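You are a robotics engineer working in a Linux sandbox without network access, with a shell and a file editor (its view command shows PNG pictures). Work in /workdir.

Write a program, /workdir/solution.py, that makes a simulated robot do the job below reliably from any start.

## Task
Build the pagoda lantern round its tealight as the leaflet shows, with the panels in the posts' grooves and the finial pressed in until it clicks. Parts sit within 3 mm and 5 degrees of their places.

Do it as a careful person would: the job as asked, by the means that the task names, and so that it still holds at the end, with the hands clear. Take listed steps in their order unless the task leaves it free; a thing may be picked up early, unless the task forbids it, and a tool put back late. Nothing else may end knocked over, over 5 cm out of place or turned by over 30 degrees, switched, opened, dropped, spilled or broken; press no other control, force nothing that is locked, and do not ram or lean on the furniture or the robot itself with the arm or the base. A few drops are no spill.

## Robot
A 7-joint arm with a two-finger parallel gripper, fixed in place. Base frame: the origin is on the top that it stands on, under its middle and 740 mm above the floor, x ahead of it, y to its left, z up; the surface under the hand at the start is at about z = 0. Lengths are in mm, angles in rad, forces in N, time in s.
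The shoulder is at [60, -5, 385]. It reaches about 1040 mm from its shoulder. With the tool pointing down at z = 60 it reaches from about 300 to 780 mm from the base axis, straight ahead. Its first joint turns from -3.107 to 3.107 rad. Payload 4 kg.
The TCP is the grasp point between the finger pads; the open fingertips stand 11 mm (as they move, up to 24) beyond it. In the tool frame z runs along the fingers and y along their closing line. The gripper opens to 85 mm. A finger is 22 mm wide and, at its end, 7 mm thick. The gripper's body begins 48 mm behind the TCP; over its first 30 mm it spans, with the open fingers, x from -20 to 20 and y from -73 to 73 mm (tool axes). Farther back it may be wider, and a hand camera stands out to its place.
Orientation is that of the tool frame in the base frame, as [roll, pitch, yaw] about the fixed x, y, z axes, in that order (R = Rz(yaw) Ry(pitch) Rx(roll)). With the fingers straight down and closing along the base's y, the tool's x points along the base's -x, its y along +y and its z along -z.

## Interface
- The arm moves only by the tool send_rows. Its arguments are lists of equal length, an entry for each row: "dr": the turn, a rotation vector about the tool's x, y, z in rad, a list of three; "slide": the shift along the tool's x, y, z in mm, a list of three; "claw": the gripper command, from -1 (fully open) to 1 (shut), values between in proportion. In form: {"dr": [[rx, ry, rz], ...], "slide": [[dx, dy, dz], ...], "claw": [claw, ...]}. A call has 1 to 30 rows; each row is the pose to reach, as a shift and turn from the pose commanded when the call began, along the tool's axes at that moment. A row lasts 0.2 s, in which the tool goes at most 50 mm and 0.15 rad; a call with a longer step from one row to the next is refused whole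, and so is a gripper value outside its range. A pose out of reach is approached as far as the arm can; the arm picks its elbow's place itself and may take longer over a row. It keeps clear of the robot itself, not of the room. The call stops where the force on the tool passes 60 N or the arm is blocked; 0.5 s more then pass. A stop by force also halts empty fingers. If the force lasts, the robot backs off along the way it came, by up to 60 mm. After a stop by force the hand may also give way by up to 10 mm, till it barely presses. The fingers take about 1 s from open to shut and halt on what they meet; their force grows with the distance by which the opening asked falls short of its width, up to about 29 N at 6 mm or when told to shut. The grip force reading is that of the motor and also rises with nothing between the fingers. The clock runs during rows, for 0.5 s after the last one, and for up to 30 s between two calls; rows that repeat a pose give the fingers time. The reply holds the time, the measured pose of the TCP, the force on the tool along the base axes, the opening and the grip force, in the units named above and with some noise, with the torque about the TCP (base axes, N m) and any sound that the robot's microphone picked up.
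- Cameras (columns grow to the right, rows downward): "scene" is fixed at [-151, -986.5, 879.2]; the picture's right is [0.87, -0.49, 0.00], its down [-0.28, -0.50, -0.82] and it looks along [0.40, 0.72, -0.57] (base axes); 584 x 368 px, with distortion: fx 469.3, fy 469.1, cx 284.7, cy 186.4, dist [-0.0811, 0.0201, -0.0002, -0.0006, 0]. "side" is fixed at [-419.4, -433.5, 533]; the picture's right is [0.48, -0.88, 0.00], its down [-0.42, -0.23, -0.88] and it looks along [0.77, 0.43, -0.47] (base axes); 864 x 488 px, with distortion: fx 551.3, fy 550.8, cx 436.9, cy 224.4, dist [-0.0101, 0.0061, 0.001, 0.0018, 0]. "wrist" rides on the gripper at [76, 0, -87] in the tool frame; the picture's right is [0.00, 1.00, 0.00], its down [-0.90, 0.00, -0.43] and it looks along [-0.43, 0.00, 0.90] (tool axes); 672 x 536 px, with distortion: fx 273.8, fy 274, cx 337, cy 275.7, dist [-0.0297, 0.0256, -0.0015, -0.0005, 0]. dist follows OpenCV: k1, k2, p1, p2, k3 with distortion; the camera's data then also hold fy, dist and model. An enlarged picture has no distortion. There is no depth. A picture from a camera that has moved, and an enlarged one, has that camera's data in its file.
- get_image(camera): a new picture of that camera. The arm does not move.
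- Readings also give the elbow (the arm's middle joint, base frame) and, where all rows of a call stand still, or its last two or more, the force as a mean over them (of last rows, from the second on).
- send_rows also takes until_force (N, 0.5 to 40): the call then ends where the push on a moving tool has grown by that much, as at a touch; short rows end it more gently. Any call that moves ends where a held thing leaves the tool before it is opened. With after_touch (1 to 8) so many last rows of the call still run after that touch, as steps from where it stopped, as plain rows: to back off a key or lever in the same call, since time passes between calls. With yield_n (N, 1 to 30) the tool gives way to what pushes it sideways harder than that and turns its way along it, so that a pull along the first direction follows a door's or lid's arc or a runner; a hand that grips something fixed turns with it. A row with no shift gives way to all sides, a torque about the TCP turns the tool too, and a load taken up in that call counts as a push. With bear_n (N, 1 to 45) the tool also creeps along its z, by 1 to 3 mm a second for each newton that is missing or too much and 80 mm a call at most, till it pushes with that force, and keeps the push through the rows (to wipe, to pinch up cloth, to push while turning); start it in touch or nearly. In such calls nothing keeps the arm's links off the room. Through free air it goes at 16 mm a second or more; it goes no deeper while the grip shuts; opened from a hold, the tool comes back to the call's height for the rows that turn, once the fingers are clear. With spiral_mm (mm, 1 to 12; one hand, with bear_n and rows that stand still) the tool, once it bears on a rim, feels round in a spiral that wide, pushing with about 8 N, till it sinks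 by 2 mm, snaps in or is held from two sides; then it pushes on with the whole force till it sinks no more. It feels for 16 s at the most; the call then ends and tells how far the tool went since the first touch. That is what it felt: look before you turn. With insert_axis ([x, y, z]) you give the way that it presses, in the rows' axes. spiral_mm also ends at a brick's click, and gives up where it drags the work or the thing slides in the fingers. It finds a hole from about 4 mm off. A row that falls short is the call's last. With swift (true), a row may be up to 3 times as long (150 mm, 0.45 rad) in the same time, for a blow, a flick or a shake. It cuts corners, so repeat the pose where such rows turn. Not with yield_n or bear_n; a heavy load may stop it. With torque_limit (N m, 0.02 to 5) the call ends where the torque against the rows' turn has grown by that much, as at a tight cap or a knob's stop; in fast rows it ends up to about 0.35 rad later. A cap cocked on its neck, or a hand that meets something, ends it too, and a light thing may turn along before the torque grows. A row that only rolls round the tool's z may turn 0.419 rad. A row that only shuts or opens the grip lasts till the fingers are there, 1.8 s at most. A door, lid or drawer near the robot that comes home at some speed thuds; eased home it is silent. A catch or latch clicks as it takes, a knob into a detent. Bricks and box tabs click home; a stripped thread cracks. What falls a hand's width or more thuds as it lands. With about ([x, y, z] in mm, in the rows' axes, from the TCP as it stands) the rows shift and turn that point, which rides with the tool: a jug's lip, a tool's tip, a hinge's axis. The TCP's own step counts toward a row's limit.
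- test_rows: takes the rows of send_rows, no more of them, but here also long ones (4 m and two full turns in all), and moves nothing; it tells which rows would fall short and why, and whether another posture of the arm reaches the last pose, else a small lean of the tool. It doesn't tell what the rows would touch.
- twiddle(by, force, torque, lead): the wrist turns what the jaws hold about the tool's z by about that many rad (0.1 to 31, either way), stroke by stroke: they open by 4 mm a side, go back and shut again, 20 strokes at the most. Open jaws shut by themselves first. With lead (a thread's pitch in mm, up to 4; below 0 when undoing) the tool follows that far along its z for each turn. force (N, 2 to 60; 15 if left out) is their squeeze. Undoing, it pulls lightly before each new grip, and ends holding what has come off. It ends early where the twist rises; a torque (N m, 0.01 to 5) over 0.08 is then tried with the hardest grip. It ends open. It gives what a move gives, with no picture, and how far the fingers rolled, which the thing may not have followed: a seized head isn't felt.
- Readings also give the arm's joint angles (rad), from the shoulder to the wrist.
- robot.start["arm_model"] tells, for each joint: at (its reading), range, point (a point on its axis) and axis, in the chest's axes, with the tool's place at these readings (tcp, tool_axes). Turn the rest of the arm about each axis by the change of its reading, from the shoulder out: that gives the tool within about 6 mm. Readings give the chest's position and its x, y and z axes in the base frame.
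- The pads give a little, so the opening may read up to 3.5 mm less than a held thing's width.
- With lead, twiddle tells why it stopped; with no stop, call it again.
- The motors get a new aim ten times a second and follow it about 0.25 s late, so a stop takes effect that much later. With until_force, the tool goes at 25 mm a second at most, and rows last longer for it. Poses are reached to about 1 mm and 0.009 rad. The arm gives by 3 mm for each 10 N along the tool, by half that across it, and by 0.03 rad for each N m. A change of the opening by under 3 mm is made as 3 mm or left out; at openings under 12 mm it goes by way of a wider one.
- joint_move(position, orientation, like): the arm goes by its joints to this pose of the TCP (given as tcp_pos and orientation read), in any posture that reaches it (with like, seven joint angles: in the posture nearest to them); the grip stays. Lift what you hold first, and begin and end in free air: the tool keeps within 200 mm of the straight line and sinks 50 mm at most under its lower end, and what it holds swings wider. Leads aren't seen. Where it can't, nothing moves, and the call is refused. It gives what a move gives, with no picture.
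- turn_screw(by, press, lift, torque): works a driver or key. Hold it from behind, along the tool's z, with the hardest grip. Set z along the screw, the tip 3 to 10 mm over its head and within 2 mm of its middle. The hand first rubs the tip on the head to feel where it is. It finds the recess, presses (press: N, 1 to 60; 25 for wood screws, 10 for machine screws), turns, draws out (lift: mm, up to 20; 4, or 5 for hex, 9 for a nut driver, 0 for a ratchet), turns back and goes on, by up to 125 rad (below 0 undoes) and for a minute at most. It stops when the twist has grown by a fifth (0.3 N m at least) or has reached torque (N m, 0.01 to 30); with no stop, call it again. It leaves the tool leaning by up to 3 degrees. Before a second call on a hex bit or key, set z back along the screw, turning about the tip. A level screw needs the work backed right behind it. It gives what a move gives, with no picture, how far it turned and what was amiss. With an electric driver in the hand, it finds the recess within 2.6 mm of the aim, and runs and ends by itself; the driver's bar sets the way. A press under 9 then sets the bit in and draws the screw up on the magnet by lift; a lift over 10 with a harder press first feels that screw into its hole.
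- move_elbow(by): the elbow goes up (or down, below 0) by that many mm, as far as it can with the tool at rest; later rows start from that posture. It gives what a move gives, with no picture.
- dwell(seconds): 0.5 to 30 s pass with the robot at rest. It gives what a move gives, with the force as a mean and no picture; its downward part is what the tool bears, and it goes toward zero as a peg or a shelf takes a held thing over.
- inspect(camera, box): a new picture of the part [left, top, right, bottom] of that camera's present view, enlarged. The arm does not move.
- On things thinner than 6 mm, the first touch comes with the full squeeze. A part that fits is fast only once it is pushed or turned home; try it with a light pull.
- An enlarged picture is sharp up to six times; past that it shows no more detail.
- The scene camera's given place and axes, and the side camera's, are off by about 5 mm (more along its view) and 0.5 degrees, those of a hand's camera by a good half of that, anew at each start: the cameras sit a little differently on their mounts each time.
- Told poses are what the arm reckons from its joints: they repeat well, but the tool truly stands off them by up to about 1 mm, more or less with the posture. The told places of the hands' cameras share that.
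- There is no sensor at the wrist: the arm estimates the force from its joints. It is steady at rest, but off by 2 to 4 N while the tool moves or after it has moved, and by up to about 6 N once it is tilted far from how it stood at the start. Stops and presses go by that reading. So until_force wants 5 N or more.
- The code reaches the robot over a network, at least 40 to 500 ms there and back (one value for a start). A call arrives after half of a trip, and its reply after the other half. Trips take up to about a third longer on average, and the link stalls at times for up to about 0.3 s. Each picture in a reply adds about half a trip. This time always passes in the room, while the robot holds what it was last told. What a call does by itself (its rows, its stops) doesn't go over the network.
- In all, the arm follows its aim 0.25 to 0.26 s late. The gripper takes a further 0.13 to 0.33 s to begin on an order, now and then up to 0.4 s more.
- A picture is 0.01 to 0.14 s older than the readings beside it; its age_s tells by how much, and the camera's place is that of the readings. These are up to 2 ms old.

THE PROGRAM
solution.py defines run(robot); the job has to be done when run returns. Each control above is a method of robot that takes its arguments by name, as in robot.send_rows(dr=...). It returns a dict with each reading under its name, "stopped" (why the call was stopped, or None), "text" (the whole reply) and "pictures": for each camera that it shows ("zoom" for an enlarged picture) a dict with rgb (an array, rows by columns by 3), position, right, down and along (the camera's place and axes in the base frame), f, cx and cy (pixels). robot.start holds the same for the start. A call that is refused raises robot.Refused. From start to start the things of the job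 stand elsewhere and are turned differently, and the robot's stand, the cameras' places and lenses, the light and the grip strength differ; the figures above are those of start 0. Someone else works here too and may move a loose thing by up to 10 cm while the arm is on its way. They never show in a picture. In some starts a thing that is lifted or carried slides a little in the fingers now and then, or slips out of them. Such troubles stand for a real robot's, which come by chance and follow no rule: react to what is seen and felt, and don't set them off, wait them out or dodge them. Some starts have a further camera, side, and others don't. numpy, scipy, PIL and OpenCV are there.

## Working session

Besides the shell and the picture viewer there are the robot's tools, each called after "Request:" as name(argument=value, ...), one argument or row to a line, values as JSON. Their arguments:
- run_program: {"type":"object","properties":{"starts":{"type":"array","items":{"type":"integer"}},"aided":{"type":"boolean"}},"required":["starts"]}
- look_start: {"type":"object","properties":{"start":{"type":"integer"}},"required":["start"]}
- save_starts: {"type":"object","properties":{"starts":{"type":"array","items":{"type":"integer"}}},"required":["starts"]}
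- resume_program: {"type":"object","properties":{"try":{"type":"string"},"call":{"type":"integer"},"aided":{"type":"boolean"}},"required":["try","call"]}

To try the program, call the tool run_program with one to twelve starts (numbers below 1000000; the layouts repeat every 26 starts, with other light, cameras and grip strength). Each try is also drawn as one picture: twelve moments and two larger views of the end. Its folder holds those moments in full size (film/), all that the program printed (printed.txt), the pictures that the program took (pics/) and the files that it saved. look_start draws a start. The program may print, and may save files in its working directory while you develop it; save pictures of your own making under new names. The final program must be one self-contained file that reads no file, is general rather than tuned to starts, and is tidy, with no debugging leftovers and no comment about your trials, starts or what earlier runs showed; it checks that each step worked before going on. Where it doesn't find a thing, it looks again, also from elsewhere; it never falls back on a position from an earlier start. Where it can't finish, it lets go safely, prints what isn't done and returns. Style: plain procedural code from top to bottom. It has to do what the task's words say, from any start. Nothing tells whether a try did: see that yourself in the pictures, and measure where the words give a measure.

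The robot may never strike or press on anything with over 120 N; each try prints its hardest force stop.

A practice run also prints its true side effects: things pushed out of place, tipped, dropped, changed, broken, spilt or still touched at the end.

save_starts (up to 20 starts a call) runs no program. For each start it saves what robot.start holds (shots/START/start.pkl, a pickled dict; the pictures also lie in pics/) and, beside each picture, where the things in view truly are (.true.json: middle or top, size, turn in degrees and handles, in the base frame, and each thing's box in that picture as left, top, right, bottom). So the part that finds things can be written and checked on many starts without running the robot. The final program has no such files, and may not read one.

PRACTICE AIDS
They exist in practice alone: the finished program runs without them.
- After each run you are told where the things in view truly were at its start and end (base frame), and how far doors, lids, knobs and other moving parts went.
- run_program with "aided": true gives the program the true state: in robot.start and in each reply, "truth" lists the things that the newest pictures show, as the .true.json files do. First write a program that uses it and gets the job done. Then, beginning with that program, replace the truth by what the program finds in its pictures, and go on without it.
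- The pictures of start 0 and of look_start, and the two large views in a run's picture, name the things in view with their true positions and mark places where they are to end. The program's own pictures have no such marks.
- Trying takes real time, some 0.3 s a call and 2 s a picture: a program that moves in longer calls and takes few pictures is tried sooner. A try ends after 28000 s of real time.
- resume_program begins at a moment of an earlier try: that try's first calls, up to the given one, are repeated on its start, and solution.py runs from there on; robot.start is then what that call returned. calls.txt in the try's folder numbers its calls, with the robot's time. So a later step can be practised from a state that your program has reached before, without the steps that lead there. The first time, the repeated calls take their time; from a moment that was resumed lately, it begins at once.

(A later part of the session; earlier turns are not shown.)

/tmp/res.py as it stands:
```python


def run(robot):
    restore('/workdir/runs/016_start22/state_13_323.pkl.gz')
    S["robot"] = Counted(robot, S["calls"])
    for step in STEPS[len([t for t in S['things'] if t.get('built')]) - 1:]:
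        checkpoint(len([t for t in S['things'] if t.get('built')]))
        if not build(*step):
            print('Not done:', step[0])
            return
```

View /workdir/out/a.png

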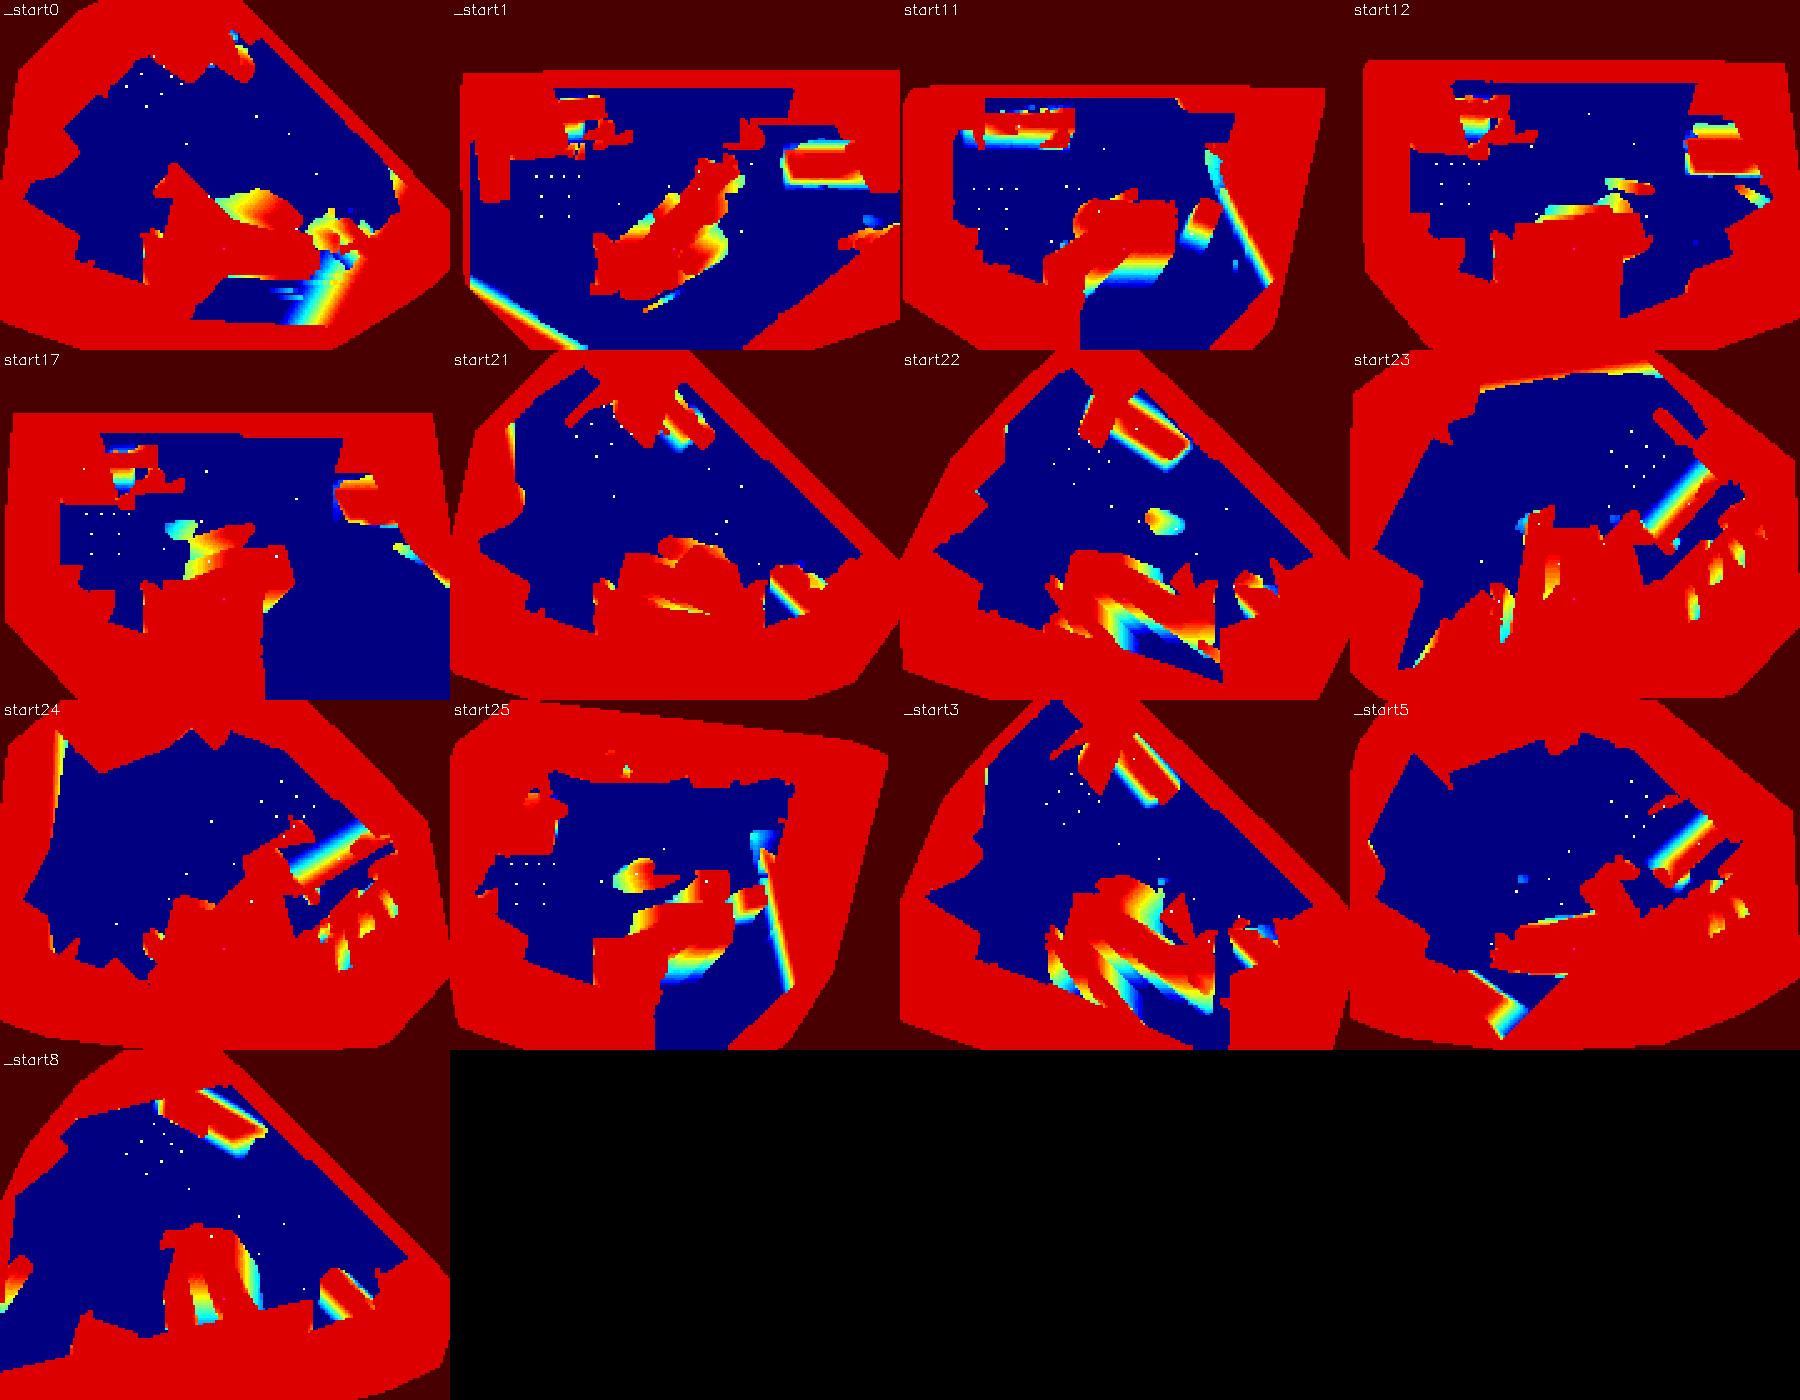

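```bash
cd /workdir; ls; ls dev dev/src; wc -l dev/src/*; cat dev/build.sh dev/resume.sh dev/sub.py
```

```text
__pycache__
dev
out
pics
runs
shots
solution.py
start0
dev:
aid.py
build.sh
dims.py
lib0.py
meas.py
off.py
resume.sh
sheet.py
src
st.py
sub.py
surv.py
t1.py
t10.py
t2.py
t3.py
t4.py
t5.py
t6.py
t7.py
t8.py
t9.py
x1.py

dev/src:
10_base.py
20_models.py
30_vision.py
40_room.py
50_arm.py
55_spot.py
60_find.py
70_handle.py
80_run.py
89_log.py
   71 dev/src/10_base.py
  145 dev/src/20_models.py
  297 dev/src/30_vision.py
   91 dev/src/40_room.py
  229 dev/src/50_arm.py
   72 dev/src/55_spot.py
  210 dev/src/60_find.py
  340 dev/src/70_handle.py
  178 dev/src/80_run.py
   65 dev/src/89_log.py
 1698 total
#!/bin/bash
# usage: build.sh [extra files]  -> solution.py
cd /workdir; cat dev/src/[0-9]*.py "$@" > solution.py; python3 -m py_compile solution.py && wc -l solution.py
#!/bin/bash
# usage: resume.sh state-file  -> solution.py that goes on from that state
cd /workdir; cat > /tmp/res.py <<EOT


def run(robot):
    restore('/workdir/$1')
    S["robot"] = Counted(robot, S["calls"])
    undone = finish(STEPS[len([t for t in S['things'] if t.get('built')]) - 1:])
    withdraw()
    print(undone)
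EOT
dev/build.sh /tmp/res.py
def sub(f,a,b):
    f='/workdir/dev/src/'+[x for x in __import__('os').listdir('/workdir/dev/src') if x.startswith(str(f))][0]
    s=open(f).read(); assert s.count(a)==1,(f,a,s.count(a)); open(f,'w').write(s.replace(a,b))
def between(f,a,b,new):
    f='/workdir/dev/src/'+[x for x in __import__('os').listdir('/workdir/dev/src') if x.startswith(str(f))][0]
    s=open(f).read(); i=s.index(a); j=s.index(b,i) if b else len(s); open(f,'w').write(s[:i]+new+s[j:])
```

```bash
cd /workdir; cat dev/src/10_base.py dev/src/20_models.py
```

```text
"""Build the pagoda lantern: tealight, posts, panels, large roof, upper storey, small roof, finial.

Lengths are in mm and angles in degrees unless a name says otherwise. A pose is a 4 x 4 matrix in
the base frame. A part's own frame has its origin in the middle of its foot and z upward.
"""
import cv2
import numpy as np
from scipy import ndimage, optimize
from scipy.spatial.transform import Rotation

S = {}


# ---------------------------------------------------------------- poses

def pose(x=0.0, y=0.0, z=0.0, yaw=0.0, pitch=0.0, roll=0.0):
    T = np.eye(4)
    T[:3, :3] = Rotation.from_euler('xyz', [roll, pitch, yaw], degrees=True).as_matrix()
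    T[:3, 3] = x, y, z
    return T


def twist(d):
    """The pose of a shift d[:3] and a rotation vector d[3:] in rad."""
    T = np.eye(4)
    T[:3, :3] = Rotation.from_rotvec(d[3:]).as_matrix()
    T[:3, 3] = d[:3]
    return T


def untwist(T):
    return np.r_[T[:3, 3], Rotation.from_matrix(T[:3, :3]).as_rotvec()]


def inv(T):
    return np.linalg.inv(T)


def apply(T, points):
    return np.asarray(points, float) @ T[:3, :3].T + T[:3, 3]


def shifted(T, d):
    T = T.copy()
    T[:3, 3] += d
    return T


def raised(T, dz):
    return shifted(T, (0, 0, dz))


def heading(v):
    return float(np.degrees(np.arctan2(v[1], v[0])))


def wrap(angle, period=360.0):
    return (angle + period / 2) % period - period / 2


def norm(v):
    return np.linalg.norm(v, axis=-1)


def tilt(T):
    return float(np.degrees(np.arccos(np.clip(T[2, 2], -1, 1))))


def hand_pose(point, yaw, lean):
    """Fingers down, the camera's side toward yaw; a positive lean lowers the camera's side."""
    return pose(*point, yaw, lean, 180)


# ---------------------------------------------------------------- the kit's shapes
# An edge is a row: point, direction, the normals of its two faces, its rounding, and its kind.
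# PLAIN edges show as a change of shade, OUTLINE edges also change colour where they bound the
# part in the picture, and RIM edges always change colour toward their second face.

PLAIN, OUTLINE, RIM = 0, 1, 2
X, Y, Z = np.eye(3)

PLINTH_TOP, SOCKET_AT, SOCKET_FLOOR, RECESS_FLOOR = 24.0, 44.1, 8.0, 18.0
POST_LENGTH, PANEL_WIDTH, PANEL_HEIGHT = 116.0, 79.0, 98.0
RACK_FLOOR, RACK_TOP = 8.0, 26.0
FINIAL_BALL = 21.3


def edge(points, face_a, face_b, kind, step=2.0, rounding=0.0):
    points = np.array(points, float)
    along = np.r_[0, np.cumsum(norm(np.diff(points, axis=0)))]
    count = max(1, int(round(along[-1] / step)))
    ends = np.array([np.interp(np.linspace(0, along[-1], count + 1), along, c) for c in points.T]).T
    way = np.diff(ends, axis=0)
    rest = np.r_[face_a, face_b, rounding, kind]
    return np.hstack([(ends[1:] + ends[:-1]) / 2, way / norm(way)[:, None], np.tile(rest, (count, 1))])


def repeated(rows, times):
    """The edges together with their copies turned round the part's axis."""
    rows = np.vstack(rows)
    copies = []
    for k in range(times):
        copy = rows.copy()
        copy[:, :12] = apply(pose(yaw=360.0 * k / times), rows[:, :12].reshape(-1, 3)).reshape(-1, 12)
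        copies.append(copy)
    return np.vstack(copies)


def moved(rows, d):
    return rows + np.r_[d, np.zeros(11)]


def square(half, z, face_a, face_b, kind, step=2.0, rounding=0.0):
    end = half - 0.8
    return repeated([edge([(half, -end, z), (half, end, z)], face_a, face_b, kind, step, rounding)], 4)


def circle(radius, z, face_a, face_b, kind, count, rounding=0.0):
    return repeated([edge([(radius, -0.1, z), (radius, 0.1, z)], face_a, face_b, kind, 1, rounding)], count)


def block(half_x, half_y, low, high, x=0.0, y=0.0):
    """A box as its middle and half sizes."""
    return np.array([x, y, (low + high) / 2, half_x, half_y, (high - low) / 2])


def plinth_model():
    socket = moved(square(8.5, PLINTH_TOP, Z, -X, RIM, 1.5), (SOCKET_AT, SOCKET_AT, 0))
    return dict(edges=np.vstack([square(68, PLINTH_TOP, Z, X, RIM, 3), repeated([socket], 4),
                                 circle(20.15, PLINTH_TOP, Z, -X, RIM, 40)]),
                solids=[block(68, 68, 0, PLINTH_TOP)], colour='pale', turns=4)


def tealight_model(top=17.0, radius=19.0):
    return dict(edges=np.vstack([circle(radius, top, Z, X, OUTLINE, 72), circle(radius, 0.8, -Z, X, OUTLINE, 72)]),
                solids=[block(13.4, 13.4, 0, top), block(3, 3, top, 33)],
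                hull=[block(19, 8, 0, top), block(8, 19, 0, top), block(15, 15, 0, top), block(4, 4, top, 33)],
                colour='pale', turns=0)


def post_model(rounding=0.9):
    rows = [edge([(8, 8, 2), (8, 8, POST_LENGTH - 2)], X, Y, OUTLINE, 2.5, rounding)]
    for z, face in ((POST_LENGTH, Z), (0, -Z)):
        for s in (1, -1):
            rows.append(edge([(8, 3 * s, z), (8, 7 * s, z)], face, X, OUTLINE, 0.7, rounding))
            rows.append(edge([(4.8, 2 * s, z), (7, 2 * s, z)], face, -s * Y, PLAIN, 0.8, rounding))
        rows.append(edge([(4.05, -1.5, z), (4.05, 1.5, z)], face, X, PLAIN, 0.75))
    corners = [block(2.6, 2.6, 0.4, POST_LENGTH - 0.4, 5 * a, 5 * b) for a in (1, -1) for b in (1, -1)]
    return dict(edges=repeated(rows, 4), solids=corners + [block(4, 4, 0, POST_LENGTH)],
                hull=[block(8, 8, 0, POST_LENGTH)], colour='navy', turns=4)


def panel_model():
    w, h, t = PANEL_WIDTH / 2, PANEL_HEIGHT, 1.5
    rows = []
    for z, face in ((h, Z), (0, -Z)):
        rows.append(edge([(1 - w, t, z), (w - 1, t, z)], face, Y, OUTLINE, 2))
        rows.append(edge([(w, -1.1, z), (w, 1.1, z)], face, X, OUTLINE, 0.3))
    for s in (1, -1):
        rows.append(edge([(w, s * t, 1), (w, s * t, h - 1)], X, s * Y, OUTLINE, 2.5))
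    return dict(edges=repeated(rows, 2), solids=[block(w, t, 0, h)], colour='pale', turns=2)


def roof_model(half, eave, sweep, neck, top, collar, hole, flare, lip, bevel=0.6, power=3.0):
    """half, eave, sweep: the eaves' half width, height and rise at the corners; neck, top, collar:
    the collar's foot, top and half width; hole, flare: its opening's half width and chamfer."""
    u = np.linspace(-0.98, 0.98, 25)
    line = np.c_[np.full(25, half), half * u, eave + sweep * np.abs(u) ** power]
    rows = [edge(line, Z, X, RIM, half / 25),
            edge([(collar, collar, neck + 1), (collar, collar, top - 1)], X, Y, PLAIN, 2)]
    edges = np.vstack([repeated(rows, 4), square(collar, top, Z, X, PLAIN, collar / 8, bevel),
                       square(collar, neck, X, X, PLAIN, collar / 6),
                       square(hole, top - flare, Z, -X, RIM, max(hole / 8, 0.8))])
    steps = [block(collar + f * (half - collar), collar + f * (half - collar), eave - 2, eave + g * (neck - eave))
             for f, g in ((0.15, 0.7), (0.35, 0.4), (0.6, 0.15))]
    opening = hole + flare
    walls = [block((collar - opening) / 2, collar - 0.3, neck, top - 0.3, s * (collar + opening) / 2 - 0.3 * s)
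             for s in (1, -1)]
    walls += [w[[1, 0, 2, 4, 3, 5]] for w in walls]
    return dict(edges=edges, solids=steps + walls + [block(half - 0.5, half - 0.5, eave - 2.5, eave - 0.5)],
                hull=steps + [block(half, half, eave - 3, eave + sweep), block(collar, collar, 0, top),
                              block(lip, lip, 0, eave)], colour='pale', turns=4)


def storey_model(bevel=1.2):
    slope = (X + Z) / np.sqrt(2)
    rows = [edge([(21, 21, 2.5), (21, 21, 47.5)], X, Y, OUTLINE)]
    rings = [square(21 - bevel, 50, Z, slope, OUTLINE), square(21, 50 - bevel, slope, X, OUTLINE),
             square(21 - bevel, 0, -Z, slope * (1, 1, -1), OUTLINE), square(21, bevel, slope * (1, 1, -1), X, OUTLINE)]
    return dict(edges=np.vstack([repeated(rows, 4)] + rings),
                solids=[block(21, 21, bevel, 50 - bevel), block(21 - bevel, 21 - bevel, 0, 50)],
                colour='pale', turns=4)


def finial_model():
    """The finial is turned on a lathe: its outline is that of a chain of balls (height, radius)."""
    balls = [(4.2, 4), (5.6, 4), (7, 4), (FINIAL_BALL, 10.8), (36.4, 6.8), (41.3, 3.5), (43, 2.8), (44.8, 2), (47, 1.05)]
    return dict(edges=np.vstack([circle(8, 10.1, -Z, X, OUTLINE, 36), circle(2.7, 0, -Z, X, OUTLINE, 16)]),
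                balls=np.array(balls, float), solids=[block(5.6, 5.6, 10.3, 14)],
                hull=[block(4, 4, 0, 10), block(9, 9, 10, 31), block(5, 5, 31, 47)], colour='gold', turns=0)


def holder_model():
    """The wooden block with a hole that is screwed to the table."""
    return dict(edges=np.vstack([square(24, 20, Z, X, PLAIN), circle(4.8, 20, Z, -X, PLAIN, 24)]),
                solids=[block(24, 24, 0, 20)], colour='pit', turns=4)


MODELS = {'plinth': plinth_model(), 'tealight': tealight_model(), 'post': post_model(), 'panel': panel_model(),
          'large roof': roof_model(78, 11, 8.5, 39, 54, 27, 21.5, 0.6, 58.5, 0.0),
          'upper storey': storey_model(),
          'small roof': roof_model(52, 10, 6, 31, 45, 12, 4.25, 1.7, 27.5, 0.3),
          'finial': finial_model(), 'holder': holder_model()}
STAND = [block(98, 177, 68, 101, 22, 43), block(50, 50, 0, 440, 60, 0), block(48, 48, 0, 1200, -35, 180),
         block(108, 50, 0, 68), block(50, 108, 0, 68), block(85, 85, 0, 68)]
KIT = {'plinth': 1, 'large roof': 1, 'small roof': 1, 'panel': 4, 'post': 4, 'upper storey': 1, 'tealight': 1, 'finial': 1}
```

```bash
cd /workdir; cat dev/src/30_vision.py dev/src/40_room.py
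```

```text
# ---------------------------------------------------------------- pictures

def camera_pose(raw):
    T = np.eye(4)
    T[:3, :3] = Rotation.from_matrix(np.array([raw['right'], raw['down'], raw['along']]).T).as_matrix()
    T[:3, 3] = raw['position']
    return T


def picture(raw, on_hand):
    """A picture without distortion, with the hand's pose and opening if it rode on the hand."""
    rgb, f = np.ascontiguousarray(raw['rgb'], np.uint8), float(raw['f'])
    if raw.get('dist') is not None:
        given = np.array([[f, 0, raw['cx']], [0, raw.get('fy', f), raw['cy']], [0, 0, 1]])
        wanted = np.array([[f, 0, raw['cx']], [0, f, raw['cy']], [0, 0, 1]])
        maps = cv2.initUndistortRectifyMap(given, np.array(raw['dist'], float), None, wanted, rgb.shape[1::-1], cv2.CV_32FC1)
        rgb = cv2.remap(rgb, *maps, cv2.INTER_LINEAR, borderMode=cv2.BORDER_REPLICATE)
    pic = dict(rgb=rgb.astype(np.float32), f=f, centre=np.array([raw['cx'], raw['cy']], float),
               told=camera_pose(raw), hand=None)
    if on_hand:
        pic.update(hand=pic['told'] @ inv(S['told mount']), gap=S['gap'])
        pic['hand'][:3, 3] = S['hand'][:3, 3]
        S['hand'] = pic['hand']
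    return pic


def eye(pic):
    return pic['told'] if pic['hand'] is None else pic['hand'] @ S['mount']


def project(pic, points):
    local = apply(inv(eye(pic)), points)
    depth = np.maximum(local[..., 2:], 1e-3)
    return local[..., :2] / depth * pic['f'] + pic['centre']


def within(pic, uv, border=0):
    height, width = pic['rgb'].shape[:2]
    return ((uv[..., 0] >= border) & (uv[..., 0] <= width - 1 - border)
            & (uv[..., 1] >= border) & (uv[..., 1] <= height - 1 - border))


def lookup(image, uv):
    u = np.clip(np.rint(uv[..., 0]), 0, image.shape[1] - 1).astype(np.intp)
    v = np.clip(np.rint(uv[..., 1]), 0, image.shape[0] - 1).astype(np.intp)
    return image[v, u]


def step_up(value, low, high):
    return np.clip((value - low) / (high - low), 0, 1)


def tones(pic):
    """Warmth and yellowness of each pixel, measured against the table's wood."""
    if 'tones' not in pic:
        r, g, b = np.log(cv2.GaussianBlur(pic['rgb'], (0, 0), 0.7) + 6).transpose(2, 0, 1)
        red, blue = pic.get('wood') or S['wood']
        pic['tones'] = (r - b - red - blue, (g - b - blue) - 1.25 * (r - g - red))
    return pic['tones']


def colour(pic, name):
    """How much each pixel looks like that colour, from 0 to 1."""
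    if name not in pic:
        warmth, yellow = tones(pic)
        if name == 'pale':
            found = step_up(warmth, 0.0, -0.45)
        elif name == 'blue':
            found = step_up(yellow, -0.02, -0.12) * step_up(warmth, -0.5, -0.7)
        elif name == 'navy':
            found = step_up(yellow, -0.08, -0.3) * step_up(warmth, 0.0, -0.3)
        elif name == 'pit':
            grey = pic['rgb'].mean(axis=2).astype(np.uint8)
            wood = cv2.blur((warmth > -0.3).astype(np.float32), (21, 21))
            found = step_up(grey / (cv2.medianBlur(grey, 21) + 1.0), 0.8, 0.5) * step_up(wood, 0.7, 0.9)
        else:
            found = step_up(yellow, 0.12, 0.3) * step_up(warmth, -0.35, -0.1)
        pic[name] = found.astype(np.float32)
    return pic[name]


def fingertip(gap):
    """How far the fingertips stand beyond the TCP at that opening."""
    return float(np.sqrt(57.5 ** 2 - (gap / 2 - 5.7) ** 2) - 33.2)


def hand_boxes(gap):
    tip, inner = fingertip(gap), gap / 2
    boxes = [block(38, 40, -145, -70), block(20, 40, -75, -47)]
    for s in (1, -1):
        boxes += [block(11, 3.75, tip - 37.5, tip, y=s * (inner + 3.75)),
                  block(9, 4, tip - 37.5, tip - 6, y=s * (inner + 10)),
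                  block(19.5, 16, -75, tip - 37, y=s * (inner + 16.5)),
                  block(14, 20, -90, tip - 45, y=s * min(inner + 26, 53))]
    return boxes


def corners(boxes):
    signs = np.array([(a, b, c) for a in (-1, 1) for b in (-1, 1) for c in (-1, 1)])
    return boxes[:, None, :3] + boxes[:, None, 3:] * signs


def fill_box(image, pic, box, value):
    """Paint a box, given by its corners, into an image of the picture's size."""
    if (apply(inv(eye(pic)), box)[:, 2] > 5).all():
        cv2.fillConvexPoly(image, cv2.convexHull(np.rint(project(pic, box)).astype(np.int32)), float(value))
    return image


def unmasked(pic, stand=STAND):
    """1 where the picture shows the room and 0 where it shows the hand or the robot's stand."""
    mask = np.ones(pic['rgb'].shape[:2], np.float32)
    for box in corners(np.reshape(stand, (-1, 6))):
        fill_box(mask, pic, np.minimum(box, (1e3, 1e3, 300)), 0)
    if pic['hand'] is not None:
        for box in apply(pic['hand'], corners(np.array(hand_boxes(pic['gap'])[1:]) + (0, 0, 0, 2, 2, 2))):
            fill_box(mask, pic, box, 0)
    return mask


def hidden(origin, points, T, boxes, margin):
    """Which points are hidden from the origin by these boxes, which stand at pose T."""
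    if not len(points) or not len(boxes):
        return np.zeros(len(points), bool)
    back, boxes = inv(T), np.array(boxes)
    start = apply(back, origin)
    way = (apply(back, points) - start)[:, None]
    way = np.where(np.abs(way) < 1e-9, 1e-9, way)
    half = np.maximum(boxes[:, 3:] + margin, 0.05)
    a, b = (boxes[:, :3] - half - start) / way, (boxes[:, :3] + half - start) / way
    enter, leave = np.minimum(a, b).max(axis=2), np.maximum(a, b).min(axis=2)
    return ((enter < leave) & (enter < 1) & (leave > 0)).any(axis=1)


def in_sight(pic, points, others=()):
    """Which points the picture shows, with the hand and the other things (pose, boxes) in the way."""
    origin = eye(pic)[:3, 3]
    seen = within(pic, project(pic, points), 4)
    if pic['hand'] is not None:
        seen[seen] = ~hidden(origin, points[seen], pic['hand'], hand_boxes(pic['gap']), 0.4)
    for T, boxes in others:
        seen[seen] = ~hidden(origin, points[seen], T, boxes, 0.5)
    return seen


# ---------------------------------------------------------------- fitting a shape to pictures

def ball_outlines(balls, origin):
    """Points, outward normals and directions of the outline of a chain of balls on the z axis."""
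    rows = []
    for z, radius in balls:
        view = origin - z * Z
        distance = norm(view)
        view = view / distance
        a = np.cross(view, X if abs(view[0]) < 0.9 else Y)
        a /= norm(a)
        angle = np.linspace(0, 2 * np.pi, int(8 + 5 * radius), endpoint=False)[:, None]
        out = np.cos(angle) * a + np.sin(angle) * np.cross(view, a)
        rows.append(np.hstack([z * Z + radius * (out + view * radius / distance), out, np.cross(view, out)]))
    return np.vstack(rows).reshape(-1, 3, 3).transpose(1, 0, 2)


def contour(pic, model, T, others=()):
    """The model's edges as the picture should show them: the points in the part's frame, their
    pixels, their normals in the picture (outward), and whether the colour changes across them."""
    origin = apply(inv(T), eye(pic)[:3, 3])
    rows = model['edges']
    point, way, face_a, face_b, rounding, kind = *rows[:, :12].reshape(-1, 4, 3).transpose(1, 0, 2), *rows[:, 12:].T
    view = origin - point
    view /= norm(view)[:, None]
    facing_a, facing_b = (face_a * view).sum(axis=1), (face_b * view).sum(axis=1)
    bounding = (facing_a > 0) != (facing_b > 0)
    across = np.cross(way, view)
    across /= norm(across)[:, None] + 1e-9
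    between = face_a + face_b
    out = np.where(((kind == RIM) & ~bounding)[:, None], face_b - face_a, between)
    across *= np.where((across * out).sum(axis=1) < 0, -1, 1)[:, None]
    bulge = np.where(bounding[:, None], across, between / norm(between)[:, None])
    point = point + rounding[:, None] * (bulge - between)
    coloured = (kind == RIM) | ((kind == OUTLINE) & bounding)
    keep = ((facing_a > 0) | (facing_b > 0)) & (np.abs((way * view).sum(axis=1)) < 0.99)
    point, way, across, coloured = point[keep], way[keep], across[keep], coloured[keep]
    if 'balls' in model:
        more, out, along = ball_outlines(model['balls'], origin)
        point, way, across = np.vstack([point, more]), np.vstack([way, along]), np.vstack([across, out])
        coloured = np.r_[coloured, np.ones(len(more), bool)]
        ray = (point - origin) / norm(point - origin)[:, None]
        miss = norm(np.cross(model['balls'][:, :1] * Z - origin, ray[:, None]))
        keep = (miss > model['balls'][:, 1] - 0.1).all(axis=1)
        point, way, across, coloured = point[keep], way[keep], across[keep], coloured[keep]
    keep = ~hidden(origin, point + 0.15 * across, np.eye(4), model['solids'], -0.1)
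    keep &= in_sight(pic, apply(T, point), others)
    point, way, across, coloured = point[keep], way[keep], across[keep], coloured[keep]
    uv = project(pic, apply(T, point))
    along = project(pic, apply(T, point + 0.1 * way)) - uv
    normal = along[:, ::-1] * (1, -1) / (norm(along)[:, None] + 1e-12)
    normal *= np.where(((project(pic, apply(T, point + 0.1 * across)) - uv) * normal).sum(axis=1) < 0, -1, 1)[:, None]
    return point, uv, normal, coloured


def pixel_motion(pic, T, points):
    """How the points' pixels move with a small shift and turn of the frame T that they are given in."""
    C = inv(eye(pic)) @ T
    local = apply(C, points)
    moves = np.concatenate([np.tile(np.eye(3), (len(points), 1, 1)), np.cross(np.eye(3), points[:, None])], axis=1)
    moves = moves @ C[:3, :3].T
    depth = local[:, None, 2:]
    return (pic['f'] * (moves[..., :2] - local[:, None, :2] * moves[..., 2:] / depth) / depth).transpose(0, 2, 1)


def edge_offsets(pic, uv, normal, reach):
    """How far along each normal the nearest clear edge lies, in pixels, and how strong it is."""
    steps = np.arange(-np.ceil(reach) - 3, np.ceil(reach) + 3.1, 0.5)
    profile = 0
    for side in (-1.2, 0, 1.2):
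        at = (uv[:, None] + steps[:, None] * normal[:, None] + side * normal[:, None, ::-1] * (1, -1)).astype(np.float32)
        profile = profile + cv2.remap(pic['rgb'], at[..., 0], at[..., 1], cv2.INTER_LINEAR, borderMode=cv2.BORDER_REPLICATE) / 3
    slope = norm(ndimage.gaussian_filter1d(profile, 1.4, axis=1, order=1, mode='nearest')) * 2
    peak = (slope[:, 1:-1] >= slope[:, :-2]) & (slope[:, 1:-1] > slope[:, 2:]) & (np.abs(steps[1:-1]) <= reach)
    merit = np.where(peak, slope[:, 1:-1] * np.exp(-(steps[1:-1] / reach) ** 2), 0)
    best, row = merit.argmax(axis=1) + 1, np.arange(len(uv))
    before, at, after = slope[row, best - 1], slope[row, best], slope[row, best + 1]
    offset = steps[best] + 0.25 * np.clip((after - before) / (2 * at - before - after + 1e-6), -1, 1)
    return offset, np.where(merit.max(axis=1) > 0, at, 0)


def edge_energy(pic, blur):
    key = ('energy', blur)
    if key not in pic:
        smooth = cv2.GaussianBlur(pic['rgb'], (0, 0), 0.8)
        gx, gy = cv2.Sobel(smooth, -1, 1, 0, scale=1 / 8), cv2.Sobel(smooth, -1, 0, 1, scale=1 / 8)
        xx, xy, yy = (gx * gx).sum(axis=2), (gx * gy).sum(axis=2), (gy * gy).sum(axis=2)
        field = np.dstack([xx - yy, 2 * xy]) / (xx + yy + 60)[..., None]
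        pic[key] = cv2.GaussianBlur(field, (0, 0), blur) * np.float32(np.hypot(blur, 1.5) / 1.5)
    return pic[key]


def search(pics, model, frame, local, spread, others):
    """The frame near this one at which the edges and colour borders of the part that stands at
    local in it agree best with the pictures."""
    rng = np.random.default_rng(0)
    centre, width = np.zeros(6), spread.copy()
    for _ in range(4):
        tries = centre + rng.uniform(-2, 2, (2500, 6)) * width
        tries[0] = centre
        merit, samples = np.zeros(len(tries)), 0
        now = frame @ twist(centre)
        for pic in pics:
            point, uv, normal, coloured = contour(pic, model, now @ local, others)
            some = rng.permutation(len(point))[:160]
            if len(some) < 6:
                continue
            point, uv, normal, coloured = point[some], uv[some], normal[some], coloured[some]
            motion = pixel_motion(pic, now, apply(local, point))
            blur = float(np.clip(np.round(0.3 * np.median(norm(np.einsum('nij,ni->nj', motion, normal) * width))), 1, 6))
            at = (uv + np.tensordot(tries - centre, motion, (1, 2))).astype(np.float32)
            double = np.c_[normal[:, 0] ** 2 - normal[:, 1] ** 2, 2 * normal[:, 0] * normal[:, 1]]
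            merit += np.minimum((lookup(edge_energy(pic, blur), at) * double).sum(axis=2), 1).sum(axis=1)
            paint = cv2.GaussianBlur(colour(pic, model['colour']), (0, 0), 0.6 * blur)
            out = normal[coloured] * (1 + blur)
            merit += 1.5 * (lookup(paint, at[:, coloured] - out) - lookup(paint, at[:, coloured] + out)).sum(axis=1)
            samples += len(some)
        centre = tries[np.argmax(merit / max(samples, 1) - 0.008 * ((tries / spread) ** 2).sum(axis=1))]
        width = width * 0.42
    return frame @ twist(centre)


def fit(pics, name, T, prior, spread, others=(), coarse=True):
    """Fit a part to pictures. spread says how far it may be from T, as three shifts and three
    turns of the frame prior. Gives its pose, the share of its edges that were found, and the
    information matrix of that frame."""
    model, local = MODELS[name], inv(prior) @ T
    spread = np.r_[spread[:3], np.radians(spread[3:])]
    frame = search(pics, model, prior, local, spread, others) if coarse else prior
    share, information = 0.0, np.diag(spread ** -2)
    for reach in (4, 3, 2.5, 2, 2):
        rows, offsets, strengths = [], [], []
        for pic in pics:
            point, uv, normal, _ = contour(pic, model, frame @ local, others)
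            if len(point):
                offset, strength = edge_offsets(pic, uv, normal, reach)
                rows.append(np.einsum('nij,ni->nj', pixel_motion(pic, frame, apply(local, point)), normal))
                offsets.append(offset)
                strengths.append(strength)
        if sum(map(len, rows)) < 12:
            return T, 0.0, information
        rows, offsets, strengths = np.vstack(rows), np.concatenate(offsets), np.concatenate(strengths)
        trust, away, change = step_up(strengths, 3, 16), untwist(inv(prior) @ frame), np.zeros(6)
        for scale in (reach, 0.5 * reach, 0.35 * reach):
            weight = trust / (1 + ((offsets - rows @ change) / scale) ** 2) ** 2
            information = rows.T @ (rows * weight[:, None]) + np.diag(spread ** -2)
            change = np.linalg.solve(information, rows.T @ (weight * offsets) - away / spread ** 2)
        frame = frame @ twist(change)
        share = float(np.mean((np.abs(offsets - rows @ change) < 1.0) & (strengths > 5)))
    return frame @ local, share, information


# ---------------------------------------------------------------- the room

CELL, MAP_CORNER, MAP_CELLS = 10.0, np.array([-400.0, -900.0, 0.0]), (140, 180, 29)


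def grid_points(step, z=0.0):
    """A grid over the mapped part of the room, indexed by x, then y."""
    xs, ys = (MAP_CORNER[i] + np.arange(0, MAP_CELLS[i] * CELL, step) for i in (0, 1))
    return np.stack(np.meshgrid(xs, ys, [z], indexing='ij'), axis=-1)[:, :, 0]


def wood_colour(pic):
    """The colour of the table in front of the robot, as this camera shows it."""
    ground = grid_points(CELL).reshape(-1, 3)
    ground = ground[(ground[:, 0] > 180) & (norm(ground) < 520)]
    ground = ground[in_sight(pic, ground)]
    r, g, b = np.log(lookup(cv2.GaussianBlur(pic['rgb'], (0, 0), 1.5), project(pic, ground)) + 6).T
    warm = r - b > np.percentile(r - b, 80) - 0.25
    return float(np.median((r - g)[warm])), float(np.median((g - b)[warm]))


def bare(pic):
    """Pixels that show wood: the table, a rack or the floor."""
    if 'bare' not in pic:
        warmth = tones(pic)[0]
        wood = (cv2.GaussianBlur(warmth, (0, 0), 1.0) > -0.3).astype(np.uint8)
        wood = cv2.morphologyEx(wood, cv2.MORPH_OPEN, np.ones((3, 3), np.uint8))
        count, labels, stats, _ = cv2.connectedComponentsWithStats(wood, connectivity=4)
        pic['bare'] = ((stats[:, cv2.CC_STAT_AREA] > 900) & (np.arange(count) > 0))[labels]
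    return pic['bare']


def map_walls(pics):
    """The distance of each map cell from the edge of the region in which wood was seen."""
    ground = grid_points(CELL)
    for pic in pics:
        uv = project(pic, ground)
        S['table'] |= within(pic, uv, 2) & lookup(bare(pic), uv)
    seen = ndimage.binary_opening(S['table'], np.ones((4, 4))) | (norm(ground) < 120)
    room = np.zeros(seen.shape, np.uint8)
    cv2.fillConvexPoly(room, cv2.convexHull(cv2.findNonZero(seen.astype(np.uint8))), 1)
    S['walls'] = ndimage.distance_transform_edt(room) * CELL - CELL


def hull(name):
    return np.array(MODELS[name].get('hull', MODELS[name]['solids']))


def carve(pics):
    """Free the map's cells through which a picture shows wood, the stand, or a known part from above."""
    for pic in pics:
        cells = np.argwhere(S['filled'])
        points = MAP_CORNER + cells * CELL
        origin, shown = eye(pic)[:3, 3], unmasked(pic)
        reach = np.where(bare(pic), 1e6, 0).astype(np.float32) * shown
        for thing in S['things'] if pic['hand'] is not None else ():
            ray = origin - thing['pose'][:3, 3]
            for box in apply(thing['pose'], corners(hull(thing['name']) + (0, 0, 0, 5, 5, 3))) if ray[2] > 0.75 * norm(ray) else ():
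                reach = np.maximum(reach, fill_box(np.zeros_like(reach), pic, box, norm(box - origin).max() + 15) * shown)
        if pic['hand'] is not None:
            stand = (unmasked(pic, ()) > shown) & (np.abs(tones(pic)[1]) < 0.3) & (pic['rgb'].max(axis=2) < 130)
            reach[stand] = norm(origin)
        uv = project(pic, points)
        free = within(pic, uv, 2) & (norm(points - origin) < lookup(cv2.erode(reach, np.ones((3, 3))), uv))
        S['filled'][tuple(cells[free].T)] = False
    labels = ndimage.label(ndimage.binary_opening(S['filled'], np.ones((2, 2, 2))))[0]
    grounded = np.setdiff1d(labels[:, :, :2], [0])
    solid = np.pad(np.isin(labels, grounded), ((0, 0), (0, 0), (0, 10)))
    S['distance'] = (ndimage.distance_transform_edt(~solid) * CELL).astype(np.float32)


def box_distance(points, T, boxes):
    beyond = np.abs(apply(inv(T), points)[..., None, :] - boxes[:, :3]) - boxes[:, 3:]
    return (norm(np.maximum(beyond, 0)) + np.minimum(beyond.max(axis=-1), 0)).min(axis=-1)


def room_at(points, radii, skip=()):
    """How much room balls at these points have, less a margin for how well each obstacle is known."""
    cells = np.moveaxis((points - MAP_CORNER) / CELL, -1, 0)
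    room = np.minimum(ndimage.map_coordinates(S['distance'], cells, order=1, mode='nearest') - 14,
                      ndimage.map_coordinates(S['walls'], cells[:2], order=1, mode='nearest') - 10)
    room = np.minimum(room, points[..., 2] + 4)
    near = norm(points[..., :2] - (20, 50)) < 290 + radii
    room[near] = np.minimum(room[near], box_distance(points[near], np.eye(4), np.array(STAND)) - 5)
    solids = [(thing['pose'], hull(thing['name'])) for thing in S['things'] if not any(thing is s for s in skip)]
    for T, boxes in solids + S['racks']:
        near = norm(points - T[:3, 3]) < 160 + radii
        room[near] = np.minimum(room[near], box_distance(points[near], T, boxes))
    return np.minimum(room - radii, 40)
```

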